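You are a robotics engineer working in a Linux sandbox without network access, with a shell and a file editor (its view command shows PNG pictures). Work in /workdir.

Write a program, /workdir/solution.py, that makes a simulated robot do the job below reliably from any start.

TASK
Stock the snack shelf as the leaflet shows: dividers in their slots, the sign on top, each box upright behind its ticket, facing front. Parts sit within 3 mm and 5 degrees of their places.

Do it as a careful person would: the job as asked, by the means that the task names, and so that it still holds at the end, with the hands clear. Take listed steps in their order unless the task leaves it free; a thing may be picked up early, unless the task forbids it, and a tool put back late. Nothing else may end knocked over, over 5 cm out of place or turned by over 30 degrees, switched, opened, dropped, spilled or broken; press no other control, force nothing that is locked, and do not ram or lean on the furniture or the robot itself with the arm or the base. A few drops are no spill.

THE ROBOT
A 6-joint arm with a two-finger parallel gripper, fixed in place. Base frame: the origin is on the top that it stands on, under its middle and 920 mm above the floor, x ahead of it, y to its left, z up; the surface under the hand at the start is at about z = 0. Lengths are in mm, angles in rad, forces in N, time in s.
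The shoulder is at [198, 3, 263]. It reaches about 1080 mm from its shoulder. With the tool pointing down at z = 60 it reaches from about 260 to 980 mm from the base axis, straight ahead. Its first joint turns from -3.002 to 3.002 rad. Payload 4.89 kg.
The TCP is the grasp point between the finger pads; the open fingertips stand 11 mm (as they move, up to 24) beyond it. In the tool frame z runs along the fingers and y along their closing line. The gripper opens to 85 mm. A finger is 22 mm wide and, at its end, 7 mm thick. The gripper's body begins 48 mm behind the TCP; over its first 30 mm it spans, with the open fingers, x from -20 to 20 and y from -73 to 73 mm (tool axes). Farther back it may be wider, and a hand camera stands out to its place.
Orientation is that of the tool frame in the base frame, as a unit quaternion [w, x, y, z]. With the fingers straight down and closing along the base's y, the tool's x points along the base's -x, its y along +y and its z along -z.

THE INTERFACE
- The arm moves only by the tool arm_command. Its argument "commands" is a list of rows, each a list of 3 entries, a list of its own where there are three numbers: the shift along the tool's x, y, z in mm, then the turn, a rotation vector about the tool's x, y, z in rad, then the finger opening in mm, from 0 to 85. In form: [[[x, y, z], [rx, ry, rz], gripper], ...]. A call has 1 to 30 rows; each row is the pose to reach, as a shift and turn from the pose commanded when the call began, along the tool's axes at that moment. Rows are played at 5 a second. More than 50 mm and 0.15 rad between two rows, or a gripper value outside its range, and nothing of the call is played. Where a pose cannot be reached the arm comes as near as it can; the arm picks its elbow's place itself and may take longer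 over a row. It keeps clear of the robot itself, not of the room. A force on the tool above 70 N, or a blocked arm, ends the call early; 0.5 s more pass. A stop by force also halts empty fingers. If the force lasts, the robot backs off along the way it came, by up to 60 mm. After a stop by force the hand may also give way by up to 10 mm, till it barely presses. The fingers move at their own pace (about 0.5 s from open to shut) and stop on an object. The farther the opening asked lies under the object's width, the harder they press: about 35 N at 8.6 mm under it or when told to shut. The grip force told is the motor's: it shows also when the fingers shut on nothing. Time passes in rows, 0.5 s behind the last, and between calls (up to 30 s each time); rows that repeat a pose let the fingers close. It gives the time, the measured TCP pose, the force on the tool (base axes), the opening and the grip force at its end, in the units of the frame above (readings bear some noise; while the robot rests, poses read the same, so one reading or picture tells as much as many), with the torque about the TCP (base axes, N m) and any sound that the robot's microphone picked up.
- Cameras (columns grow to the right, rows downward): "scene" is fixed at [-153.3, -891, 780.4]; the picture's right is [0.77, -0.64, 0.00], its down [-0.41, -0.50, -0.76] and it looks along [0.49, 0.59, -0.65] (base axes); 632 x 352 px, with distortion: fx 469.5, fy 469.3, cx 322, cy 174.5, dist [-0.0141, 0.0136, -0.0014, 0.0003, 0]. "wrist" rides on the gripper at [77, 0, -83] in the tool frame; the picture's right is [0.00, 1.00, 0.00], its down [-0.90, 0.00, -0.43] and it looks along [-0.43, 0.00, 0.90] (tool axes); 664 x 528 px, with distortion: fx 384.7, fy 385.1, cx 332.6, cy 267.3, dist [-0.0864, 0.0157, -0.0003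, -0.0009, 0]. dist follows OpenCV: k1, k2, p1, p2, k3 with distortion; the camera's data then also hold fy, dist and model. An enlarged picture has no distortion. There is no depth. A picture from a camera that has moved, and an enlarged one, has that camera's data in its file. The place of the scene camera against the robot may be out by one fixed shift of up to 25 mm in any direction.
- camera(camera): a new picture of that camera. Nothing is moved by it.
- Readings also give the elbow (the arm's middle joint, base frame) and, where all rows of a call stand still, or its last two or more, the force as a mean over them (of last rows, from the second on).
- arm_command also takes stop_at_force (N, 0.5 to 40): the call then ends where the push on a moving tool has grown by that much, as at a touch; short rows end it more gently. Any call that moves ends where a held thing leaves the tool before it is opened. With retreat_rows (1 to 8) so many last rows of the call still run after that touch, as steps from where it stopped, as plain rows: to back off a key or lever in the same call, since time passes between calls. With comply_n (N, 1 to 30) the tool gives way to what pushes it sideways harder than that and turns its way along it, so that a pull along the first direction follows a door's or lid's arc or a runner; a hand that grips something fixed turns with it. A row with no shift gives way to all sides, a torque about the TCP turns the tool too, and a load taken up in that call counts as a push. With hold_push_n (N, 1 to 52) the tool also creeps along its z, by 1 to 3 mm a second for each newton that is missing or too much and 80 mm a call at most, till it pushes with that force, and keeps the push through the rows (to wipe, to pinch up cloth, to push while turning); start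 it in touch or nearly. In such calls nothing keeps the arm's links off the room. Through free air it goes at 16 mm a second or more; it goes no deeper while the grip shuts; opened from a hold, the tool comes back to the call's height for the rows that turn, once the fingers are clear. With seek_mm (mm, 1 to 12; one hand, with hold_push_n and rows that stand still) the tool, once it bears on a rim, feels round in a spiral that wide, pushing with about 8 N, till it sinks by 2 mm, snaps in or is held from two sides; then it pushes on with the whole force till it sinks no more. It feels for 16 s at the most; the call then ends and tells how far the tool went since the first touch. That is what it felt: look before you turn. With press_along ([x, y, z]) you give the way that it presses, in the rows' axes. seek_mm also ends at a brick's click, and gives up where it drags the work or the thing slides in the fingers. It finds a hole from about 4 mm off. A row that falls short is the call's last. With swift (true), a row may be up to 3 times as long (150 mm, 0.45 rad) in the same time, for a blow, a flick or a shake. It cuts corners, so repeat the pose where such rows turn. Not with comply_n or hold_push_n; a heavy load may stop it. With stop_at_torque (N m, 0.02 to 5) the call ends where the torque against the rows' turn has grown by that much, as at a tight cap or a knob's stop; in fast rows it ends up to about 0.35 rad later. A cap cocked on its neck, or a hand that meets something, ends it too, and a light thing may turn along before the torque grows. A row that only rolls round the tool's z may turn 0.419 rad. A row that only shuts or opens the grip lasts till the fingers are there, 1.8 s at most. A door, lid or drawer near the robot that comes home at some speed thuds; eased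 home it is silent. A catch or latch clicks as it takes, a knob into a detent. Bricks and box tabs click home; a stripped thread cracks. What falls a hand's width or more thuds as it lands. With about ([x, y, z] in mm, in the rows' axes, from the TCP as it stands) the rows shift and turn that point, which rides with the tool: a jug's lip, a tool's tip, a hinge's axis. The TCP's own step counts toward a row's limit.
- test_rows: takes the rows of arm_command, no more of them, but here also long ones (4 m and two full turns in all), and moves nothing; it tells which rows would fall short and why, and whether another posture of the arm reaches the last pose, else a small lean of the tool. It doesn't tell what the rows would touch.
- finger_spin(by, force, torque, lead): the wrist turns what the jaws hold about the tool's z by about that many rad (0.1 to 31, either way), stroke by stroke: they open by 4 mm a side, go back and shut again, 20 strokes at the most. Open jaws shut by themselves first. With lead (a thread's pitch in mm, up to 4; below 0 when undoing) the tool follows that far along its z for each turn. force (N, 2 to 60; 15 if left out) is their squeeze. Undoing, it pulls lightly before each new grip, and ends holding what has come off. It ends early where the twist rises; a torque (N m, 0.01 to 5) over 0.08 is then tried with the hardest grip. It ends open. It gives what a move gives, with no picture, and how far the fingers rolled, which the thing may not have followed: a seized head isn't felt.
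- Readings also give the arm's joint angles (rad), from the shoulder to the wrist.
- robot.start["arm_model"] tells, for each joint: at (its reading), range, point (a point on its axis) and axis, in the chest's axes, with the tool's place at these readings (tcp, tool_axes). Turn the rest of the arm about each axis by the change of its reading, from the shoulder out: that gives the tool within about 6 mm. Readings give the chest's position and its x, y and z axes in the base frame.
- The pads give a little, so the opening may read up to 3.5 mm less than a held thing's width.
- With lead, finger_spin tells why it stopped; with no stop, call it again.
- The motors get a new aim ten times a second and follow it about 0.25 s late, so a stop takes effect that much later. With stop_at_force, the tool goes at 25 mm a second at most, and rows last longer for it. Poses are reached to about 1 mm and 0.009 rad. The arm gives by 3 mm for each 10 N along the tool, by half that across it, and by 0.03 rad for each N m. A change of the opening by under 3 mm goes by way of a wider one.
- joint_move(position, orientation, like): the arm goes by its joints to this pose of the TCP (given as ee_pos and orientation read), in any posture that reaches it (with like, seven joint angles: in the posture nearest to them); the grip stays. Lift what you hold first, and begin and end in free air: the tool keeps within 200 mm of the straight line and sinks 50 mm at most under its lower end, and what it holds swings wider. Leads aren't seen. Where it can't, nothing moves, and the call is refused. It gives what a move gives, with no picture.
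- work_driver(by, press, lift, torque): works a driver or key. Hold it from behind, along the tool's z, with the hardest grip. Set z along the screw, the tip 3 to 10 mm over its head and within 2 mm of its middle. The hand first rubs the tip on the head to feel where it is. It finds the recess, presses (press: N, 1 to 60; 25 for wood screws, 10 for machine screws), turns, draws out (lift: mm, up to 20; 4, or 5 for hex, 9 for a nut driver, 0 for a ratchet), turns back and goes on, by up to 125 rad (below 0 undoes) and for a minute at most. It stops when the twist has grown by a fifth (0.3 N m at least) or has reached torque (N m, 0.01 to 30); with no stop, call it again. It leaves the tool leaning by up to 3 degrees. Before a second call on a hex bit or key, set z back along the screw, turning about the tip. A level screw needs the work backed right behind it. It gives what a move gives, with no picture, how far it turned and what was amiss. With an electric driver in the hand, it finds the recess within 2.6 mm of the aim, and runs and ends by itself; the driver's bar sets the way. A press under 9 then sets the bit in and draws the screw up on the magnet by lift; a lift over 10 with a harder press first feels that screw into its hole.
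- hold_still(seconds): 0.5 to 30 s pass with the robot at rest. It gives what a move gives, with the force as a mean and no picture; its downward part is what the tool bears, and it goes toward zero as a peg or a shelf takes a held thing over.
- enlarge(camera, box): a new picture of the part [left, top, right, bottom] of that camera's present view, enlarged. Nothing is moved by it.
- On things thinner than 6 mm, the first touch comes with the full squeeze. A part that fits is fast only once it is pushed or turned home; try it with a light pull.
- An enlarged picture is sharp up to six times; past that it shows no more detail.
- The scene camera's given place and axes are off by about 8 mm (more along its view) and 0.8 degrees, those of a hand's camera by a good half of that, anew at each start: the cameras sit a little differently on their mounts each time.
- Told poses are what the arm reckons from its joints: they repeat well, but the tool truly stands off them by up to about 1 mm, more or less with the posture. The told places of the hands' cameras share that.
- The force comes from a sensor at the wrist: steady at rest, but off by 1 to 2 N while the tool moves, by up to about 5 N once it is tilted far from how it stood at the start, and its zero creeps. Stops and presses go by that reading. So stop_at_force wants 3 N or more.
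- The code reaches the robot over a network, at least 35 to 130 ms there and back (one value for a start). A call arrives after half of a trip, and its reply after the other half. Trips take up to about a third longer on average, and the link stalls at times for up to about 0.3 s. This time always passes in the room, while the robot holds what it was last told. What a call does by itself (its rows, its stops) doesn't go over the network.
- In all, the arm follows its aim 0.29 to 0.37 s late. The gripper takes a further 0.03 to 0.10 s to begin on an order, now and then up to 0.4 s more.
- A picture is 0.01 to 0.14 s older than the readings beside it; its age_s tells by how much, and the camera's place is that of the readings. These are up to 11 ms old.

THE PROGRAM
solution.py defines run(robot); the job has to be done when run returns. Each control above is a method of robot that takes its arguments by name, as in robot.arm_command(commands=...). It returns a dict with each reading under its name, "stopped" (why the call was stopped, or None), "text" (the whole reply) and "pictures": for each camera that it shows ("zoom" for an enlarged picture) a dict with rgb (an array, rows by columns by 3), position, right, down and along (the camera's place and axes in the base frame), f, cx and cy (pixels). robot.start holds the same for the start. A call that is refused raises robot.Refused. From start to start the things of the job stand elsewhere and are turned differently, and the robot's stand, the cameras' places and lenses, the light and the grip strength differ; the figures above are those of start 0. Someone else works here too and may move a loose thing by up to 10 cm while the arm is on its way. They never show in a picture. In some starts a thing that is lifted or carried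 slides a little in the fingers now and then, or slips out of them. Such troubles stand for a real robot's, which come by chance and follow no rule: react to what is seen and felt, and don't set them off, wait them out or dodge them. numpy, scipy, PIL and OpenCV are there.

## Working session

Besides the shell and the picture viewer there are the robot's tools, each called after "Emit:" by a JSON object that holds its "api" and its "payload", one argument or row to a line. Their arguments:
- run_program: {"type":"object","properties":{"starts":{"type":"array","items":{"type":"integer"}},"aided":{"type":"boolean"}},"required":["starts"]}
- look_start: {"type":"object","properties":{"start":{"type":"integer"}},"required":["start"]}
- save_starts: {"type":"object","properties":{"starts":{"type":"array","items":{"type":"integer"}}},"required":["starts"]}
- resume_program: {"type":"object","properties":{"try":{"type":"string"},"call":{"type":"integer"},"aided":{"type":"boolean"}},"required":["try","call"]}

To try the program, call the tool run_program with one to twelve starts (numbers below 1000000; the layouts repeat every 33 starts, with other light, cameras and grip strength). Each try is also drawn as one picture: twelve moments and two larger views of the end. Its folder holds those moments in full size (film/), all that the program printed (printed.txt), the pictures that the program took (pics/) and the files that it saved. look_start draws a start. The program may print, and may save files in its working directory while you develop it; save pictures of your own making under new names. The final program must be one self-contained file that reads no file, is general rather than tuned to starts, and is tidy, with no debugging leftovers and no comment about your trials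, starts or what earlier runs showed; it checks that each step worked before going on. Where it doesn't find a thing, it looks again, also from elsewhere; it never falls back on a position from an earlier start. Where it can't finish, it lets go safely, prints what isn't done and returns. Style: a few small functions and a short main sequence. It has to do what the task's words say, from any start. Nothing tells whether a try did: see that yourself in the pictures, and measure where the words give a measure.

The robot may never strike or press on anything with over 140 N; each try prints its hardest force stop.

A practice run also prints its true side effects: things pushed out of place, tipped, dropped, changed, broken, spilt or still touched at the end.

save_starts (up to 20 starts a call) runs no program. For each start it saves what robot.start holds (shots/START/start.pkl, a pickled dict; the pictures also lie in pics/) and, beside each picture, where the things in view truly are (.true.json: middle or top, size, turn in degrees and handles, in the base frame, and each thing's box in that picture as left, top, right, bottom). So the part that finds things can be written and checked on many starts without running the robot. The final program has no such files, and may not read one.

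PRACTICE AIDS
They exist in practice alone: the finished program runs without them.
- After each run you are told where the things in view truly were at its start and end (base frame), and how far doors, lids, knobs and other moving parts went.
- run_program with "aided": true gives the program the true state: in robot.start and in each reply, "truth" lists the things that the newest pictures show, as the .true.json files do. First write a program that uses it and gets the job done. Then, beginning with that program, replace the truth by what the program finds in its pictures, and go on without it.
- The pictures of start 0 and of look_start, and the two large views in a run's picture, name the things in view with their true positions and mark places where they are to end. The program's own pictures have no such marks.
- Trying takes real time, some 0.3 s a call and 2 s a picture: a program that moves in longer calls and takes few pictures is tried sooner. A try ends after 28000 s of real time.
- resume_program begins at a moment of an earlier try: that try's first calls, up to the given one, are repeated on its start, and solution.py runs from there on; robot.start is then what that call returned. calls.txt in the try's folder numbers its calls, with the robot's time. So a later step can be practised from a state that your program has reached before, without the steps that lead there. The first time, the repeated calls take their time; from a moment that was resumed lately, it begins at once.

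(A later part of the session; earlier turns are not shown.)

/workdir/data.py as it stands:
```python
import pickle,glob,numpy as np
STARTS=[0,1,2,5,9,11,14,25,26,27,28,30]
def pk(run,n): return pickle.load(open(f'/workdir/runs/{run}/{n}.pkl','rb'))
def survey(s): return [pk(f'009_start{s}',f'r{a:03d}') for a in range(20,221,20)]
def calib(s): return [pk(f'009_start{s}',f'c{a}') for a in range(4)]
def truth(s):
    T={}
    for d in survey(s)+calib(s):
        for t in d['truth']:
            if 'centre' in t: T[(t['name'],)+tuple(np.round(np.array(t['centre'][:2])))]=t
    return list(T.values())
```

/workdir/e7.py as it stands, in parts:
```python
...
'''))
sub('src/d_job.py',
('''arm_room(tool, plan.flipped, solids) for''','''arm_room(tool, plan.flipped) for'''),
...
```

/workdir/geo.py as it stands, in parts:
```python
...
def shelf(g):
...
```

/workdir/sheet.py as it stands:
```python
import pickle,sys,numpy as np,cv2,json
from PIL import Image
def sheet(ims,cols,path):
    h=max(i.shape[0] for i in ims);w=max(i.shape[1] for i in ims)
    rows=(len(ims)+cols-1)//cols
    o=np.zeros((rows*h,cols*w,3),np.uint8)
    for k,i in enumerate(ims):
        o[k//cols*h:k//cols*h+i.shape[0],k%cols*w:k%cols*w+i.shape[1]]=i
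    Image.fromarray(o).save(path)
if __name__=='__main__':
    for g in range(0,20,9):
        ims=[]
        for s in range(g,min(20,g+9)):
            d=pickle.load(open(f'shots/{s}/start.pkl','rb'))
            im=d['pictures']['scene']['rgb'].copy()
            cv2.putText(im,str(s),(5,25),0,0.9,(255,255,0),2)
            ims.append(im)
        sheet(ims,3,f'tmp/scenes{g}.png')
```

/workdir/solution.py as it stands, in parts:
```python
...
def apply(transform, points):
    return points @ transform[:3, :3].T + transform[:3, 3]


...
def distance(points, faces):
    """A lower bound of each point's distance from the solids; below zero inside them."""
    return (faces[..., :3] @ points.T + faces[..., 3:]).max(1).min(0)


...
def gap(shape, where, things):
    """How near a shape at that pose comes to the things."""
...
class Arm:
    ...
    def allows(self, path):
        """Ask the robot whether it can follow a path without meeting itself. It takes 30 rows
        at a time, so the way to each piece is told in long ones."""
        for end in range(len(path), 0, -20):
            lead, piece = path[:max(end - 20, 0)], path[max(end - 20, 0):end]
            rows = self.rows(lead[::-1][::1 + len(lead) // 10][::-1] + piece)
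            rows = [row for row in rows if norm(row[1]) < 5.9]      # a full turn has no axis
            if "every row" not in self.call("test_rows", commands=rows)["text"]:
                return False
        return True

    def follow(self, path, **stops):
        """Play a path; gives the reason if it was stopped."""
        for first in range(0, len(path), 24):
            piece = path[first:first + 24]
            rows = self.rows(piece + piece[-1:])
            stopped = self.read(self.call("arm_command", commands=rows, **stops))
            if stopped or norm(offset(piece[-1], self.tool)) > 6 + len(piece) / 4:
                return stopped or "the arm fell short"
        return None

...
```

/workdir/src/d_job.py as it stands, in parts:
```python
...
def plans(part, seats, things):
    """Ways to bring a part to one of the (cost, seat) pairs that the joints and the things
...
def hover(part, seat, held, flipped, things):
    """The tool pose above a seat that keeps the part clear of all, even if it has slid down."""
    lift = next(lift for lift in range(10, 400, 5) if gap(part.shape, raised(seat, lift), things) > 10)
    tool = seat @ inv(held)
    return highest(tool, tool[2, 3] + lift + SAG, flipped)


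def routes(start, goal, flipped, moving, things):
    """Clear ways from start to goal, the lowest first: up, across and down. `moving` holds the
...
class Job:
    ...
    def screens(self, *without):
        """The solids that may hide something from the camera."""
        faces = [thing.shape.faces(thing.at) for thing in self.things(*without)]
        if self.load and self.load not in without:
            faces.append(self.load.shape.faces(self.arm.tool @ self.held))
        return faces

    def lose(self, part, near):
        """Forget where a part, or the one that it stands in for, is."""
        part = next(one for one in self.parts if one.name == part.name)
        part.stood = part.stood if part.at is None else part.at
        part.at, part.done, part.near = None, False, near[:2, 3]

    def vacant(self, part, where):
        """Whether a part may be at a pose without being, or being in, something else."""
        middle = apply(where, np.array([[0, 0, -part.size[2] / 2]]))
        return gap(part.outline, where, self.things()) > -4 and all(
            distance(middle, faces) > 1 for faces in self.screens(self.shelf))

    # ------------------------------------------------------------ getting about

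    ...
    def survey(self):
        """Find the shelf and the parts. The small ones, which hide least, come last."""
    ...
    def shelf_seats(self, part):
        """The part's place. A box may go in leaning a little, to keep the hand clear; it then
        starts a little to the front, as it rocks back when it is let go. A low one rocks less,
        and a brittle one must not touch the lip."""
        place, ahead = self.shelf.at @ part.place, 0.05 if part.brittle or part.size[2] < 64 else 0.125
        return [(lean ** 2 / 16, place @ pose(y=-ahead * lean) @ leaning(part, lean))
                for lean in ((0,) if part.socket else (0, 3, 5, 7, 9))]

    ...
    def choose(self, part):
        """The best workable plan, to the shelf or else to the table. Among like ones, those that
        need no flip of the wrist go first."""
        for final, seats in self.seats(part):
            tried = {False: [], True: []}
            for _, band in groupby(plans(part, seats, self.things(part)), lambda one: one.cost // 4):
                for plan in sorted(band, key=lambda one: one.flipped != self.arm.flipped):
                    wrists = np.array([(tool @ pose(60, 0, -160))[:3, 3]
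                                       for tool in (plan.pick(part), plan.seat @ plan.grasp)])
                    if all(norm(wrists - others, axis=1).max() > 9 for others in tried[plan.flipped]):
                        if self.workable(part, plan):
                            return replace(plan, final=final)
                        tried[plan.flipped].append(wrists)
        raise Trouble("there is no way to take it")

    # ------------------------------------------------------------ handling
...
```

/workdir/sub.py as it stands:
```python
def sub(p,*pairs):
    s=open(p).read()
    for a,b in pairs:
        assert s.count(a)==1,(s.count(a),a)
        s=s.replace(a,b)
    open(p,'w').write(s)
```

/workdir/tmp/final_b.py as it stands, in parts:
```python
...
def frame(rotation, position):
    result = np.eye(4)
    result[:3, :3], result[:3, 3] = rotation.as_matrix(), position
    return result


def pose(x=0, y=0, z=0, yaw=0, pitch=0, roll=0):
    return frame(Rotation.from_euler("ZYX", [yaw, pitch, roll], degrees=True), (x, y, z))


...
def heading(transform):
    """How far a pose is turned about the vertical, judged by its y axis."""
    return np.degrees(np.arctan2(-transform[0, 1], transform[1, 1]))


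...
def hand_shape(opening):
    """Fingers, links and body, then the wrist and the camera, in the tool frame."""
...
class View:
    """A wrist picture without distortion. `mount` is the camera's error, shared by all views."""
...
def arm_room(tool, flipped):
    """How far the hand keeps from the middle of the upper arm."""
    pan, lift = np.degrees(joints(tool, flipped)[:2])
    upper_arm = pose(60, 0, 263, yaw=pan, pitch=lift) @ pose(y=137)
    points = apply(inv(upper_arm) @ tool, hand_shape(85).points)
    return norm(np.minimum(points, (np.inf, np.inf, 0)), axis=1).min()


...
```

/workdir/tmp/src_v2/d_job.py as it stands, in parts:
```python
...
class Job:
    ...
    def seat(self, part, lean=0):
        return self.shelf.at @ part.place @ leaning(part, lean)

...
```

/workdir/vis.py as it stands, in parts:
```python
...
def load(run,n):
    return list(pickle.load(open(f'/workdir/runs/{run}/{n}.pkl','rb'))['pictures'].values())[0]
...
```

View /workdir/runs/076_start244/film.png

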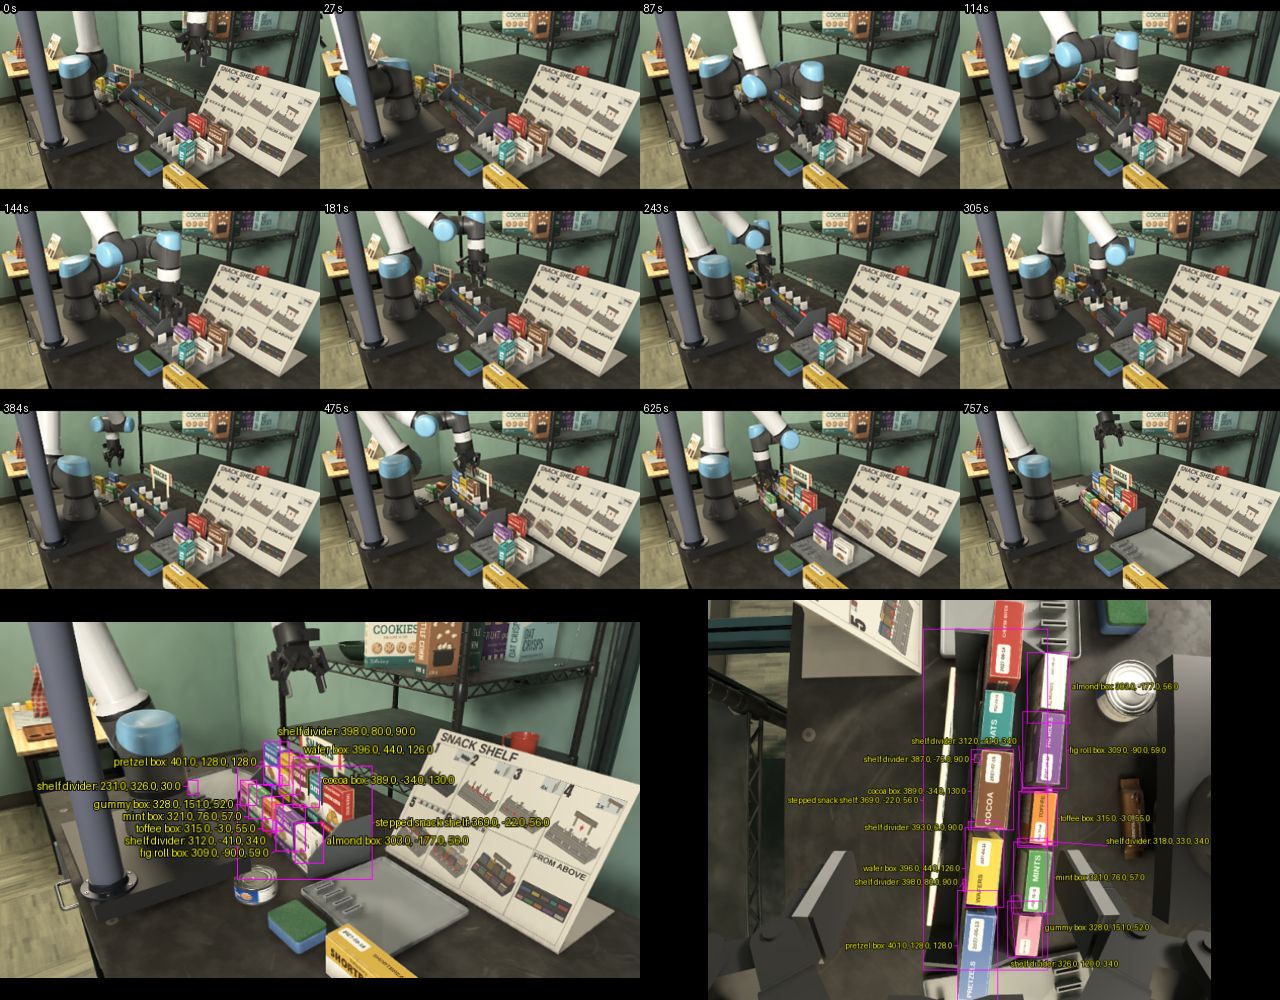

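```bash
cd /workdir; awk '$2>225 && $2<345' runs/076_start244/calls.txt | cut -c1-60 | tr '\n' ';' | sed 's/ s / /g; s/arm_command/A/g; s/test_rows/T/g; s/camera/C/g'; echo; sed -n 250,262p solution.py; grep -n "TIERS = " -A6 solution.py; sed -n '/^def reachable/,/^def through/p' solution.py; sed -n '/    def allows/,/    def play/p' solution.py; cat runs/064_start145/printed.txt | tail -5
```

```text
142 226.2 A;143 228.0 A;144 228.2 T;145 231.0 A;146 231.1 C;147 233.6 A;148 238.0 A;149 239.6 A;150 241.6 A;151 241.8 T;152 243.2 A;153 243.3 C;154 243.8 T;155 247.2 A;156 252.3 joint_move;157 252.5 T;158 252.6 T;159 252.8 T;160 252.9 T;161 258.2 A;162 258.3 C;163 258.5 T;164 259.9 A;165 260.0 C;166 261.5 A;167 266.4 A;168 268.0 A;169 269.8 A;170 270.0 T;171 273.4 A;172 273.5 C;173 276.0 A;174 280.1 A;175 281.5 A;176 283.6 A;177 283.7 T;178 285.1 A;179 285.2 C;180 285.8 T;181 285.9 T;182 286.1 T;183 288.9 A;184 289.0 C;185 289.2 T;186 290.6 A;187 290.7 C;188 292.2 A;189 297.3 A;190 298.9 A;191 300.7 A;192 300.9 T;193 304.9 A;194 305.0 C;195 307.5 A;196 311.7 A;197 313.3 A;198 315.3 A;199 315.4 T;200 316.9 A;201 317.0 C;202 320.0 A;203 322.7 A;204 324.5 A;205 326.3 A;206 327.0 T;207 327.1 T;208 332.5 A;209 338.6 joint_move;210 338.8 T;211 338.9 T;212 339.0 T;213 339.2 T;214 339.3 T;
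    dividers, boxes = [], []
    for row, (y, floor, slots, snacks) in zip(("back", "front"), TIERS):
        dividers.append([make_divider(f"{row} divider {i + 1}", x, y, floor)
                         for i, x in enumerate(slots)])
        sides = np.array([-INNER_END - 2, *slots, INNER_END + 2])
        boxes.append([make_box(*snack, x, y, floor)
                      for snack, x in zip(snacks, (sides[:-1] + sides[1:]) / 2)])
    return dividers + [[make_sign()]] + boxes


def fingertip(opening):
    """How far the fingertips stand beyond the TCP."""
    return 24.4 - 13.4 * ((opening - 8) / 77) ** 2
123:TIERS = [
124-    (20.3, 78, (-103.9, -29.3, 51.3, 113.9),
125-     [("pretzels", 88, 100, 217, 0.56, 1, 4.2), ("wafers", 66, 96, 50, 0.69, 1, 0.75),
126-      ("cocoa", 72, 104, 22, 0.46, 1, 4.2), ("oats", 54, 92, 182, 0.49, 1, 4.2),
127-      ("cheese bites", 78, 100, 3, 0.6, -1, 4.2)]),
128-    (-54.8, 22, (-137.9, -51.3, 23.3, 119.9),
129-     [("gummies", 54, 60, 343, 0.33, -1, 2.4), ("mints", 78, 70, 120, 0.39, -1, 4.2),
def reachable(tool, flipped, spare=0.0):
    """Whether the joints allow a pose, with so many rad to spare."""
    _, _, elbow, bend, _, roll = joints(tool, flipped)
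    off_axis = norm(tool[:2, 3] - 242.1 * tool[:2, 2] - (60, 0))
    return (0.2 < elbow < 2.79 - spare and bend > spare - 1.14 and abs(roll) < 3.03 - 3 * spare
            and off_axis > 145)


def arm_room(tool, flipped):
    """How far the hand keeps from the middle of the upper arm."""
    pan, lift = np.degrees(joints(tool, flipped)[:2])
    upper_arm = pose(60, 0, 263, yaw=pan, pitch=lift) @ pose(y=137)
    points = apply(inv(upper_arm) @ tool, hand_shape(85).points)
    return norm(np.minimum(points, (np.inf, np.inf, 0)), axis=1).min()


def forearm(tool, flipped):
    """Points along the middle of the forearm's end and of the wrist joint there."""
    pan, lift, elbow = np.degrees(joints(tool, flipped)[:3])
    return apply(pose(60, 0, 263, yaw=pan, pitch=lift) @ pose(z=425, pitch=elbow),
                 np.array([(0, 7, 270), (0, 7, 330), (0, 7, 392), (0, 70, 392), (0, 134, 392)]))


def raised(tool, by=0, to=-np.inf):
    return pose(z=max(by, to - tool[2, 3])) @ tool


def highest(tool, z, flipped):
    """The tool raised as near to the height z as the joints allow."""
    lifted = (raised(tool, to=height) for height in np.arange(z, tool[2, 3], -10))
    return next((up for up in lifted if reachable(up, flipped, 0.01)), tool)


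def line(a, b, flipped, step=42):
    """Poses from a to b, on an arc round the base, turning the way that the wrist allows."""
    change = np.degrees(joints(b, flipped) - joints(a, flipped))
    swing, turn = bearing(b) - bearing(a), heading(b) - heading(a)
    turn += 360 * round((change[0] - change[5] - turn) / 360)
    tilt = offset(a, pose(yaw=-turn) @ b)[3:]
    shift = (pose(yaw=-swing) @ b - a)[:3, 3]
    length = np.hypot(norm(shift), np.radians(swing) * max(norm(a[:2, 3]), norm(b[:2, 3])))
    count = 1 + int(max(length, 6 * (abs(turn) + norm(tilt))) / step)
    path = []
    for t in np.arange(1, count + 1) / count:
        path.append(pose(yaw=t * turn) @ a @ twist([0, 0, 0, *t * tilt]))
        path[-1][:3, 3] = apply(pose(yaw=t * swing), a[:3, 3] + t * shift)
    return path


def through(stations, flipped, step=42):
    def allows(self, path):
        """Ask the robot whether it can follow a path without meeting itself. It takes 30 rows
        at a time, so the way to each piece is told in long ones."""
        for end in range(len(path), 0, -20):
            lead, piece = path[:max(end - 20, 0)], path[max(end - 20, 0):end]
            rows = self.rows(lead[::-1][::1 + len(lead) // 10][::-1] + piece)
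            rows = [row for row in rows if norm(row[1]) < 5.9]      # a full turn has no axis
            if "every row" not in self.call("test_rows", commands=rows)["text"]:
                return False
        return True

    def follow(self, path, **stops):
        """Play a path; gives the reason if it was stopped."""
        for first in range(0, len(path), 24):
            piece = path[first:first + 24]
            rows = self.rows(piece + piece[-1:])
            stopped = self.read(self.call("arm_command", commands=rows, **stops))
            if stopped or norm(offset(piece[-1], self.tool)) > 6 + len(piece) / 4:
                return stopped or "the arm fell short"
        return None

    def play(self, path, **stops):
Not done: []
```

```bash
cd /workdir; cat > t80.py <<'EOF'
from lib import *
import pickle,sys
S,P=pickle.load(open('tmp/world13.pkl','rb'))
class R: pass
r=R();r.start=survey(13)[0]['state'];job=Job(r);job.shelf.at=S;arm=job.arm
for p,a in zip(job.parts,P): p.at=a
divs=job.steps[0]
for p in job.parts: print(p.name,None if p.at is None else p.at[:3,3].round(),(S@p.place)[:3,3].round())
far=min(divs,key=lambda p:norm(p.at[:2,3]-(231,327))).at
for p in divs: p.at=S@p.place
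p=divs[-1];p.at=far
print(p.name)
for plan in plans(p,job.shelf_seats(p),job.things(p)):
    pick,put=plan.pick(p),plan.seat@plan.grasp
    things=job.things(p);held=inv(plan.grasp)
    over=hover(p,plan.seat,held,plan.flipped,things)
    carry=next(routes(pick,over,plan.flipped,[(hand_shape(plan.span),np.eye(4)),(p.shape,held)],things),None)
    print(round(plan.cost,1),plan.flipped,plan.span,np.round(plan.grasp[:3,2],2),[round(arm_room(t,plan.flipped)) for t in (pick,put,over)],bool(carry),flush=True)
EOF
timeout 50 python3 t80.py
```

```text
Traceback (most recent call last):
  File "/workdir/t80.py", line 3, in <module>
    S,P=pickle.load(open('tmp/world13.pkl','rb'))
                    ~~~~^^^^^^^^^^^^^^^^^^^^^^^^
FileNotFoundError: [Errno 2] No such file or directory: 'tmp/world13.pkl'
```

```bash
cd /workdir; ls tmp/world*.pkl | tr '\n' ' '; cat > t80.py <<'EOF'
from lib import *
import pickle,sys
class R: pass
r=R();r.start=pickle.load(open('shots/13/start.pkl','rb')) if __import__('os').path.exists('shots/13/start.pkl') else survey(0)[0]['state']
job=Job(r);S=job.shelf.at=pose(369,-22,0,yaw=-94);arm=job.arm
divs=job.steps[0]+job.steps[1]
for p in divs: p.at=S@p.place
box={'mints':(311,290,39,-78),'toffee':(382,304,37,-77),'fig':(351,-310,41,-92),'almond':(352,-424,38,-88),'pretz':(381,406,54,-84),'wafer':(289,402,52,-82),'cocoa':(424,-423,56,-87),'oat':(278,-420,50,12)}
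for p in job.parts:
    for k,(x,y,z,a) in box.items():
        if p.name.startswith(k): p.at=pose(x,y,z+p.size[2]/2,yaw=a)
p=divs[-1];p.at=pose(231,327,56,yaw=-79)
print(p.name,(S@p.place)[:3,3])
def show():
  for plan in plans(p,job.shelf_seats(p),job.things(p)):
    pick,put=plan.pick(p),plan.seat@plan.grasp
    things=job.things(p);held=inv(plan.grasp)
    over=hover(p,plan.seat,held,plan.flipped,things)
    carry=next(routes(pick,over,plan.flipped,[(hand_shape(plan.span),np.eye(4)),(p.shape,held)],things),None)
    print(round(plan.cost,1),plan.flipped,plan.span,np.round(plan.grasp[:3,2],2),[round(arm_room(t,plan.flipped)) for t in (pick,put,over)],bool(carry),flush=True)
show()
EOF
timeout 40 python3 t80.py | head -20; python3 - <<'EOF'
import cv2,glob
fs=sorted(glob.glob('/workdir/runs/076_start244/pics/*_wrist.png'))
pick=[f for f in fs if int(f.split('/')[-1][:3]) in (23,27,184,190)]
import numpy as np
ims=[cv2.imread(f) for f in pick]
cv2.imwrite('/workdir/tmp/v.png',np.vstack([np.hstack(ims[:2]),np.hstack(ims[2:4])]))
EOF
```

```text
tmp/world0.pkl tmp/world1.pkl tmp/world11.pkl tmp/world14.pkl tmp/world2.pkl tmp/world25.pkl tmp/world26.pkl tmp/world27.pkl tmp/world28.pkl tmp/world30.pkl tmp/world5.pkl tmp/world9.pkl front divider 4 [ 305.97 -137.79   60.  ]
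6.4 True 4 [-0.  0. -1.] [252, 180, 172] True
6.4 True 4 [ 0.  0. -1.] [252, 180, 167] True
6.4 True 4 [ 0.  0. -1.] [251, 179, 166] True
6.4 True 4 [-0.  0. -1.] [251, 179, 172] True
7.1 True 4 [-0.  0. -1.] [252, 180, 172] True
7.2 True 4 [-0.  0. -1.] [251, 179, 172] True
7.2 True 4 [ 0.  0. -1.] [252, 180, 167] True
7.2 True 4 [ 0.  0. -1.] [251, 179, 166] True
7.9 False 4 [-0.17  0.   -0.98] [254, 204, 188] True
8.8 True 4 [ 0.  0. -1.] [251, 179, 165] True
8.8 True 4 [-0.  0. -1.] [251, 179, 172] True
9.2 True 4 [ 0.17  0.   -0.98] [238, 151, 144] True
9.2 True 4 [ 0.17 -0.   -0.98] [238, 151, 144] True
9.6 False 4 [-0.17  0.   -0.98] [254, 202, 188] True
9.6 True 4 [-0.  0. -1.] [251, 179, 172] True
9.6 True 4 [ 0.  0. -1.] [251, 179, 165] True
10.1 True 4 [-0.17  0.   -0.98] [238, 203, 181] True
10.9 True 4 [ 0.17  0.   -0.98] [237, 150, 144] True
10.9 True 4 [ 0.17 -0.   -0.98] [237, 150, 144] True
Traceback (most recent call last):
  File "/workdir/t80.py", line 21, in <module>
    show()
    ~~~~^^
  File "/workdir/t80.py", line 20, in show
    print(round(plan.cost,1),plan.flipped,plan.span,np.round(plan.grasp[:3,2],2),[round(arm_room(t,plan.flipped)) for t in (pick,put,over)],bool(carry),flush=True)
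    ~~~~~^^^^^^^^^^^^^^^^^^^^^^^^^^^^^^^^^^^^^^^^^^^^^^^^^^^^^^^^^^^^^^^^^^^^^^^^^^^^^^^^^^^^^^^^^^^^^^^^^^^^^^^^^^^^^^^^^^^^^^^^^^^^^^^^^^^^^^^^^^^^^^^^^^^^^^^^^^
BrokenPipeError: [Errno 32] Broken pipe
Exception ignored on flushing sys.stdout:
BrokenPipeError: [Errno 32] Broken pipe
Traceback (most recent call last):
  File "<stdin>", line 6, in <module>
ValueError: need at least one array to concatenate
```

View /workdir/tmp/v.png

```text
The path /workdir/tmp/v.png does not exist. Please provide a valid path.
```

```bash
cd /workdir; cat rep.py | head -40; cat lib.py | head -50; cat t75.py | head -30; ls runs/076_start244/pics/*wrist.png | sed 's/.*\///; s/_wrist.png//' | tr '\n' ' '
```

```text
"""compact report of runs: rep.py 017"""
from lib import *
import sys,re,os,pickle
def report(run):
    L=open(f'runs/{run}/log.txt').read().split('\n');name='';out=[];cur=None
    for l in L:
        if l.startswith('== '):
            name=re.match(r'== (.*?) (\(|None)',l).group(1);cur=[name.replace('divider ','d').replace('back ','b').replace('front ','f')[:6]];out.append(cur)
        if cur is None: continue
        m=re.search(r'view (\d+)',l)
        if m and len(cur)==1: cur.append('v'+m.group(1))
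        nums=lambda:np.array(re.findall(r'-?\d+\.?\d*',l[l.index('['):l.index(']')]),float)
        if 'fit check_hold' in l:
            e=nums();mt=float(l.split()[-1])
            if abs(e[1])>2.5 or abs(e[2])>1.5 or abs(e[0])>1.5 or mt<35: cur.append('hold(%.0f,%.0f,%.0f m%d)'%(*e,mt))
        elif 'lower miss' in l:
            e=nums()
            if abs(e[2])>3 or abs(e[4])>1.5 or norm(e[:2])>1.8: cur.append('miss(%.0f,%.0f,%.0f p%.0f)'%tuple(e[[0,1,2,4]]))
        elif 'SEEK' in l: cur.append('SEEK'+''.join(re.findall(r'\[[^\]]*\]',l)[:1]))
        elif 'TUG' in l: cur.append('tug'+l.split()[-1][0])
        elif 'TROUBLE' in l: cur.append('!!'+l[len(name)+12:][:50])
        elif 'seek found' in l: cur.append('found'+l[12:].replace(' ',''))
        elif 'in_place False' in l: cur.append('notin')
        elif 'DROPPING' in l: cur.append('DROP')
        elif 'final False' in l: cur.append('park')
        elif ' test:' in l:
            if cur[-1][0]=='T' and cur[-1][1:].isdigit(): cur[-1]='T%d'%(int(cur[-1][1:])+1)
            else: cur.append('T1')
        elif 'joint' in l and '#' in l: cur.append('flip')
        elif 'left the tool' in l: cur.append('LEFT')
        elif 'fit sightings' in l:
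            if '[' not in l or norm(nums())>3.5: cur.append('sight'+(str(nums().round()) if '[' in l else '-'))
        elif 'fit verify' in l:
            if '[' not in l or norm(nums()[:2])>2.4: cur.append('ver'+(str(nums()) if '[' in l else '-'))
        elif 'track_shelf' in l:
            sp=float(re.search(r'support ([\d.]+)',l).group(1))
            if sp<.55 or norm(nums()[:2])>1.6: cur.append('shelf%s%.2f'%(nums()[:2],sp))
        elif 'thud' in l or 'crack' in l: cur.append('SOUND')
    print(run,'|',' | '.join(' '.join(c) for c in out if len(c)>2),'|',[l for l in L if l.startswith('END')],'TRACEBACK' if any('Traceback' in l for l in L) else '')
    fs=sorted(glob.glob(f'runs/{run}/v*.pkl'));last={};TS=None
import glob,time
exec(''.join(open(f).read() for f in sorted(glob.glob('/workdir/src/[a-d]_*.py'))))
from sheet import sheet
from data import *
def toolof(o): return frame(Rotation.from_quat(o['orientation'],scalar_first=True),o['ee_pos'])
def mkview(d,mount):
    o=d['state'];return View(list(d['pictures'].values())[0],toolof(o),o['width'],mount)
def draw(view,items,mask=True,sc=1):
    im=np.float32(view.rgb)
    if mask: im[view.free<.5]=im[view.free<.5]*0.6+(0,0,90)
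    im=cv2.resize(im.clip(0,255).astype(np.uint8),None,fx=sc,fy=sc,interpolation=cv2.INTER_CUBIC)
    for sh,T in items:
        P=apply(T,sh.points);P=P[view.shows(P,sh.faces(T))]
        for u in (view.project(P)+.5)*sc-.5: cv2.circle(im,(int(u[0]*16),int(u[1]*16)),12,(255,0,255),-1,cv2.LINE_AA,4)
    return im[::-1,::-1].copy()
def tpose(t):
    c=t['centre']
    if 'stepped' in t['name']: return pose(c[0],c[1],0,t['yaw'])
    return pose(c[0],c[1],t['foot_top_z'][1],t['yaw']+(90 if 'divider' in t['name'] else 0))
np.set_printoptions(precision=2,suppress=True,linewidth=170)
import pickle as _pickle
def rv(run,n):
    """view n of a run -> (View, record)"""
    d=_pickle.load(open(sorted(glob.glob(f'/workdir/runs/{run}*'))[0]+'/v%03d.pkl'%n,'rb'))
    p=dict(d['pic']);p['rgb']=cv2.imdecode(p['png'],1);d['tool']=toolof(d['state']);d['rgb']=p['rgb']
    return View(p,d['tool'],d['state']['width'],d['job']['mount']),d
def rjob(d):
    class R: pass
    r=R();r.start=d['state'];r.arm_command=lambda **k:dict(d['state'],grasp_force=22);job=Job(r);s=d['job'];job.arm.mount[:]=s['mount'];job.shelf.at=s['shelf'];job.held=s['held']
    for p,a,dn in zip(job.parts,s['parts'],s['done']):
        p.at,p.done=a,dn
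        if p.name==s['load']: job.load=p
    return job
def grid(ims,cols,out='/workdir/tmp/a.png',sc=1):
    ims=[cv2.resize(i,None,fx=sc,fy=sc,interpolation=cv2.INTER_AREA if sc<1 else cv2.INTER_CUBIC) for i in ims]
    ims+=[ims[0]*0]*(-len(ims)%cols)
    cv2.imwrite(out,np.vstack([np.hstack(ims[i:i+cols]) for i in range(0,len(ims),cols)])[...,::-1])
def show(run,ns,cols=3,sc=1,box=None):
    ims=[]
    for n in ns:
        im=rv(run,n)[1]['rgb'][::-1,::-1].copy()
        if box: im=im[box[1]:box[3],box[0]:box[2]].copy()
        cv2.putText(im,str(n),(4,18),0,.6,(255,255,0),2);ims.append(im)
    grid(ims,cols,sc=sc)
def crop(view,items,centre,half=60,sc=5,mask=False):
    im=draw(view,items,mask,sc)[::-1,::-1]
    u,v=(view.project(np.array([centre],float))[0]*sc).astype(int);h=half*sc
    return cv2.copyMakeBorder(im,h,h,h,h,0)[v:v+2*h,u:u+2*h][::-1,::-1].copy()
from lib import *
import re,os
part=make_steps()[0][0];flat=fallen_forms(part)[0]
ring=np.vstack([patch(-24,24,21,23),patch(-24,24,-23,-21),patch(30,32,-15,15),patch(-32,-30,-15,15)])
def test(run,ns,w,tag):
    views=[rv(run,n)[0] for n in ns];job=rjob(rv(run,ns[0])[1]);o=job.screens()
    w,s=fit(flat.outline,w,views,(3,3,3,4,4,4),others=o)
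    c=looks_right(flat,w,views,o)[0];r=looks_right(replace(flat,paint=[(WHITE,1,ring)]),w,views,o)[0]
    print(tag,run,w[:3,3].round(),'sup %.2f col %.2f ring %.2f rating %.2f -> %.2f'%(s,c,r,s*c**.5,s*max(c-.5*r,0)**.5),flush=True)
for f in sorted(glob.glob('runs/05[0-9]*/log.txt')+glob.glob('runs/06[0-5]*/log.txt')):
    L=open(f).read().split('\n');run=f.split('/')[1];V=[];k=0
    for i,l in enumerate(L):
        m=re.search(r'view (\d+)',l)
        if m: V.append(int(m.group(1)))
        m=re.match(r'  cands r 40 ([\d.]+) \(52, 34, 4\) \((\S+) (\S+) (\S+) \| (\S+)\)',l)
        if m and float(m.group(1))>.44 and k<2:
            k+=1
            try: test(run,V[-7::2],pose(*map(float,m.groups()[1:])),'FOUND' if 'seek found' in L[i+1] else 'no   ')
            except Exception as e: print(run,e)
000 003 007 010 013 017 020 023 027 030 033 039 042 046 049 055 059 068 077 082 086 095 103 109 112 122 131 135 138 146 154 159 162 171 179 189 192 200 207 213 216 224 231 249 252 260 267 275 279 283 287 292 297 301 306 309 314 319 324 328 331 337 343 347 351 355 360 368 373 377 380 385 396 400 404 407 413 419 423 427 430 436 444 448 452 456 461 469 473 477 481 486 494 498 502 506 511 519 
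```

```bash
cd /workdir; cat runs/076_start244/pics/003_wrist.json; sed -n '/^class View/,/    def project/p' solution.py; sed -n '/    def look(/,/^$/p' solution.py; grep -n "^CAMERA" -A3 solution.py; python3 - <<'EOF'
import cv2,numpy as np
ims=[cv2.imread('/workdir/runs/076_start244/pics/%03d_wrist.png'%n)[::-1,::-1] for n in (20,23,189,192)]
cv2.imwrite('/workdir/tmp/v.png',np.vstack([np.hstack(ims[:2]),np.hstack(ims[2:4])]))
EOF
```

```text
{"position": [129.1, -454.2, 448.8], "right": [-0.3432, 0.9393, -0.0001], "down": [0.9392, 0.3432, 0.0071], "along": [0.0067, 0.0023, -1.0], "f": 384.7, "cx": 332.6, "cy": 267.3, "fy": 385.1, "dist": [-0.0864, 0.0157, -0.0003, -0.0009, 0], "model": "radial", "age_s": 0.039}class View:
    """A wrist picture without distortion. `mount` is the camera's error, shared by all views."""

    def __init__(self, picture, tool, opening, mount):
        axes = np.array([picture["right"], picture["down"], picture["along"]]).T
        self.told = frame(Rotation.from_matrix(axes), picture["position"])
        self.tool, self.opening, self.mount = tool, opening, mount
        lens = np.array([[picture["f"], 0, picture["cx"]],
                         [0, picture.get("fy", picture["f"]), picture["cy"]], [0, 0, 1]])
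        rows, columns = picture["rgb"].shape[:2]
        self.lens = lens.copy()
        self.lens[:2, 2] += MARGIN
        x, y = cv2.initUndistortRectifyMap(lens, np.array(picture.get("dist", np.zeros(5))), None,
                                           self.lens, (columns, rows) + 2 * MARGIN, cv2.CV_32FC1)
        rgb = cv2.remap(picture["rgb"], x, y, cv2.INTER_CUBIC, borderMode=cv2.BORDER_REPLICATE)
        rgb = cv2.GaussianBlur(np.float32(rgb), (0, 0), 0.7)
        self.rgb = np.uint8(rgb.round())
        self.slopes = [np.int16(cv2.Sobel(rgb, -1, dx, 1 - dx).round()) for dx in (1, 0)]
        self.level = np.int16(8 * (cv2.blur(rgb.mean(2), (7, 7)) + 25))     # scaled like the slopes
        self.inside = np.uint8((x > 2) & (y > 2) & (x < columns - 3) & (y < rows - 3))
        self.mask_hand()

    def mask_hand(self):
        """Mark the pixels that the hand leaves free."""
        free = self.inside.copy()
        for corners in hand_shape(round(self.opening)).corners[:7]:
            outline = cv2.convexHull(self.project(apply(self.tool, corners)).astype(np.int32))
            cv2.fillConvexPoly(free, outline, 0)
        self.free = cv2.erode(free, np.ones((9, 9)), borderValue=0)

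    @property
    def camera(self):
        return self.told @ self.mount

    def project(self, points):
    def look(self, at=None):
        """A view from where the hand is; enlarged round a point, if one is given."""
        picture = self.call("camera", camera="wrist")["pictures"]["wrist"]
        view = View(picture, self.tool, self.width, self.mount)
        if at is not None:
            size = np.array(picture["rgb"].shape[1::-1])
            corner = np.clip(view.project(at[None])[0] - MARGIN - size / 6, 0, size * 2 / 3)
            box = np.r_[corner, corner + size / 3].astype(int).tolist()
            picture = self.call("enlarge", camera="wrist", box=box)["pictures"]["zoom"]
            view = View(picture, self.tool, self.width, self.mount)
        return view
```

View /workdir/tmp/v.png

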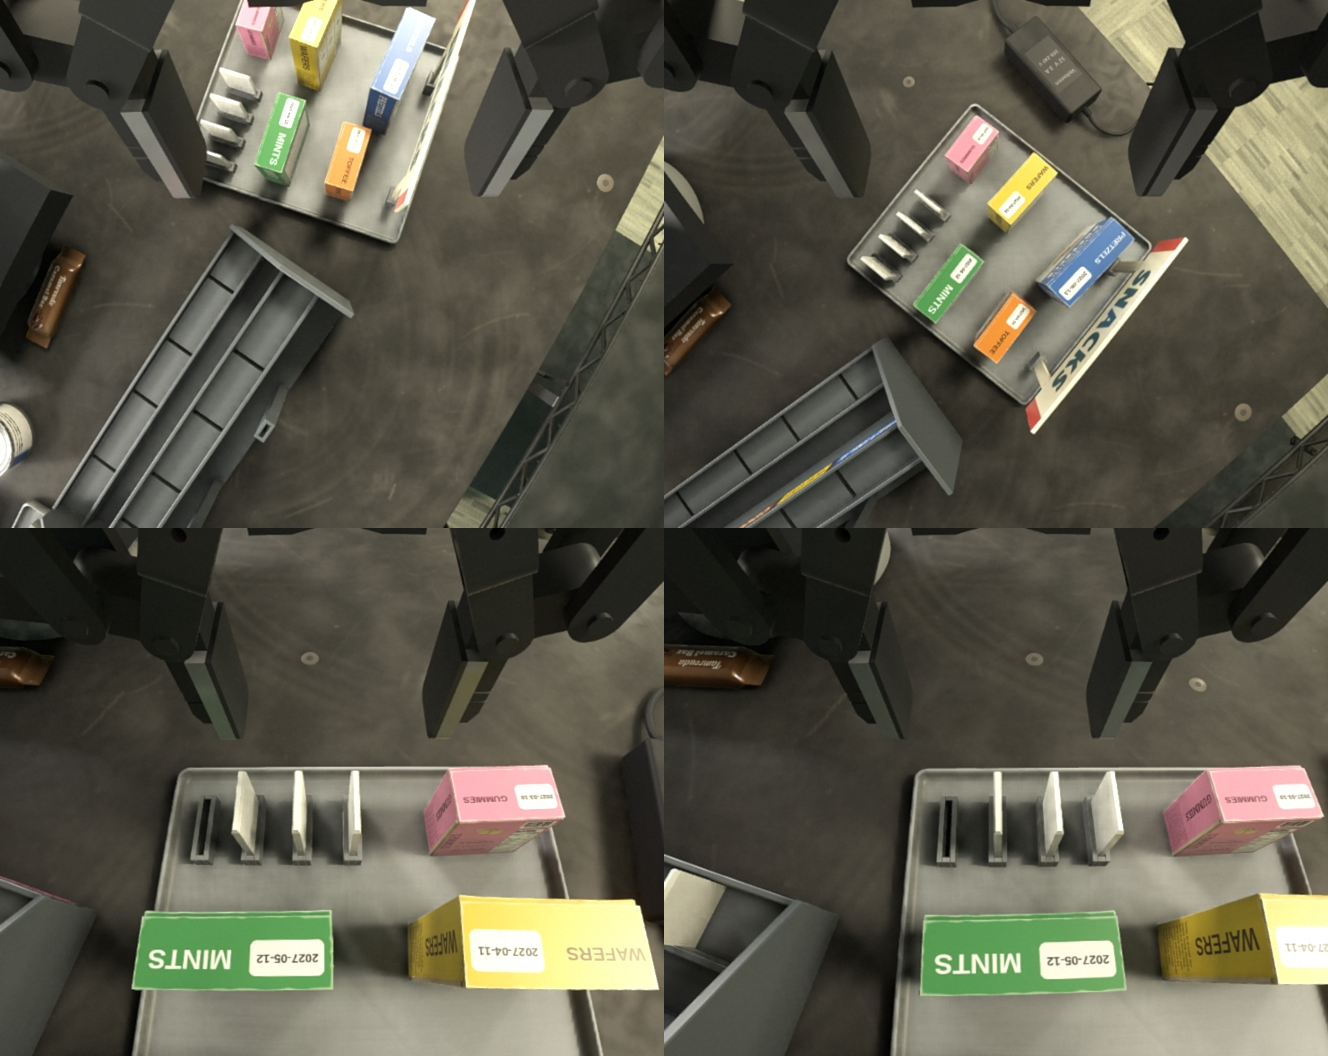

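```bash
cd /workdir; cat > t81.py <<'EOF'
from lib import *
import json,pickle
d='runs/076_start244/pics/'
class R: pass
r=R();r.start=survey(0)[0]['state'];job=Job(r);mount=job.arm.mount
CAM=frame(Rotation.from_matrix(np.array([[0,1,0],[-.9,0,-.43],[-.43,0,.9]]).T),[77,0,-83])
def v(n):
    p=json.load(open(d+'%03d_wrist.json'%n));p['rgb']=cv2.imread(d+'%03d_wrist.png'%n)[...,::-1].copy()
    told=frame(Rotation.from_matrix(np.array([p['right'],p['down'],p['along']]).T),p['position'])
    return View(p,told@inv(CAM),85,mount)
V=[v(n) for n in (3,7,10,13,17,20,23,27,30,33)];C=[v(n) for n in (39,42,46,49)]
job.look_round=lambda:V;job.look_from=lambda *a:C
old=sightings
def sightings(*a,**k):
    out=old(*a,**k)
    if a[0].reversible:
        for s,w in out: print('  ',round(s,2),w[:3,3].round(),round(heading(w)))
    return out
job.survey()
for p in job.parts: print(p.name,None if p.at is None else p.at[:3,3].round())
pickle.dump((job.shelf.at,[p.at for p in job.parts]),open('tmp/world244.pkl','wb'))
EOF
timeout 100 python3 t81.py
```

```text
back divider 1 [ 279. -332.   56.]
back divider 2 [ 279. -302.   56.]
back divider 3 [ 280. -362.   56.]
back divider 4 [ 279. -272.   56.]
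front divider 1 [249. 239.  56.]
front divider 2 [243. 268.  56.]
front divider 3 [237. 298.  56.]
front divider 4 [ 336. -290.   56.]
sign [430. 372. 149.]
pretzels [382. 407. 104.]
wafers [290. 402. 100.]
cocoa [ 423. -423.  108.]
oats [ 278. -420.   96.]
cheese bites [ 423. -310.  104.]
gummies [217. 400.  64.]
mints [311. 291.  74.]
toffee [383. 304.  70.]
fig rolls [ 352. -310.   78.]
almonds [ 353. -425.   72.]
```

```bash
cd /workdir; python3 - <<'EOF'
from sub import sub
sub('src/d_job.py', ('''        middle = apply(where, np.array([[0, 0, -part.size[2] / 2]]))
        return gap(part.outline, where, self.things()) > -4 and all(
            distance(middle, faces) > 1 for faces in self.screens(self.shelf))
''','''        middle = apply(where, np.array([[0, 0, -part.size[2] / 2]]))
        room = 1 if part.fallen else 6      # a box's pale face may pass for a standing divider
        return gap(part.outline, where, self.things()) > -4 and all(
            distance(middle, faces) > room for faces in self.screens(self.shelf))
'''),('''                        tried[plan.flipped].append(wrists)
        raise Trouble''','''                        tried[plan.flipped].append(wrists)
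        self.lose(part, part.at)
        raise Trouble'''))
EOF
./build.sh final; python3 -c "import solution"; timeout 60 python3 t81.py | head -9; cp solution.py tmp/final_c.py
```

```text
1290 solution.py
```

```bash
cd /workdir; cat > t82.py <<'EOF'
from lib import *
import pickle
class R: pass
r=R();r.start=survey(0)[0]['state'];job=Job(r)
job.shelf.at,P=pickle.load(open('tmp/world244.pkl','rb'))
for p,a in zip(job.parts,P): p.at=a
for p in job.parts:
    a,p.at=p.at,None
    print(p.name,bool(job.vacant(p,a)),bool(job.vacant(p,job.shelf.at@p.place)),end='; ')
    p.at=a if p.name!='front divider 4' else None
print(job.vacant(job.parts[7],pose(231,327,56,yaw=-169)),job.vacant(job.parts[7],pose(231,327,56,yaw=-79)))
EOF
timeout 20 python3 t82.py
```

```text
back divider 1 True True; back divider 2 True True; back divider 3 True True; back divider 4 True True; front divider 1 True True; front divider 2 True True; front divider 3 True True; front divider 4 False True; sign True True; pretzels True True; wafers True True; cocoa True True; oats True True; cheese bites True True; gummies True True; mints True True; toffee True True; fig rolls True True; almonds True True; True True
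```

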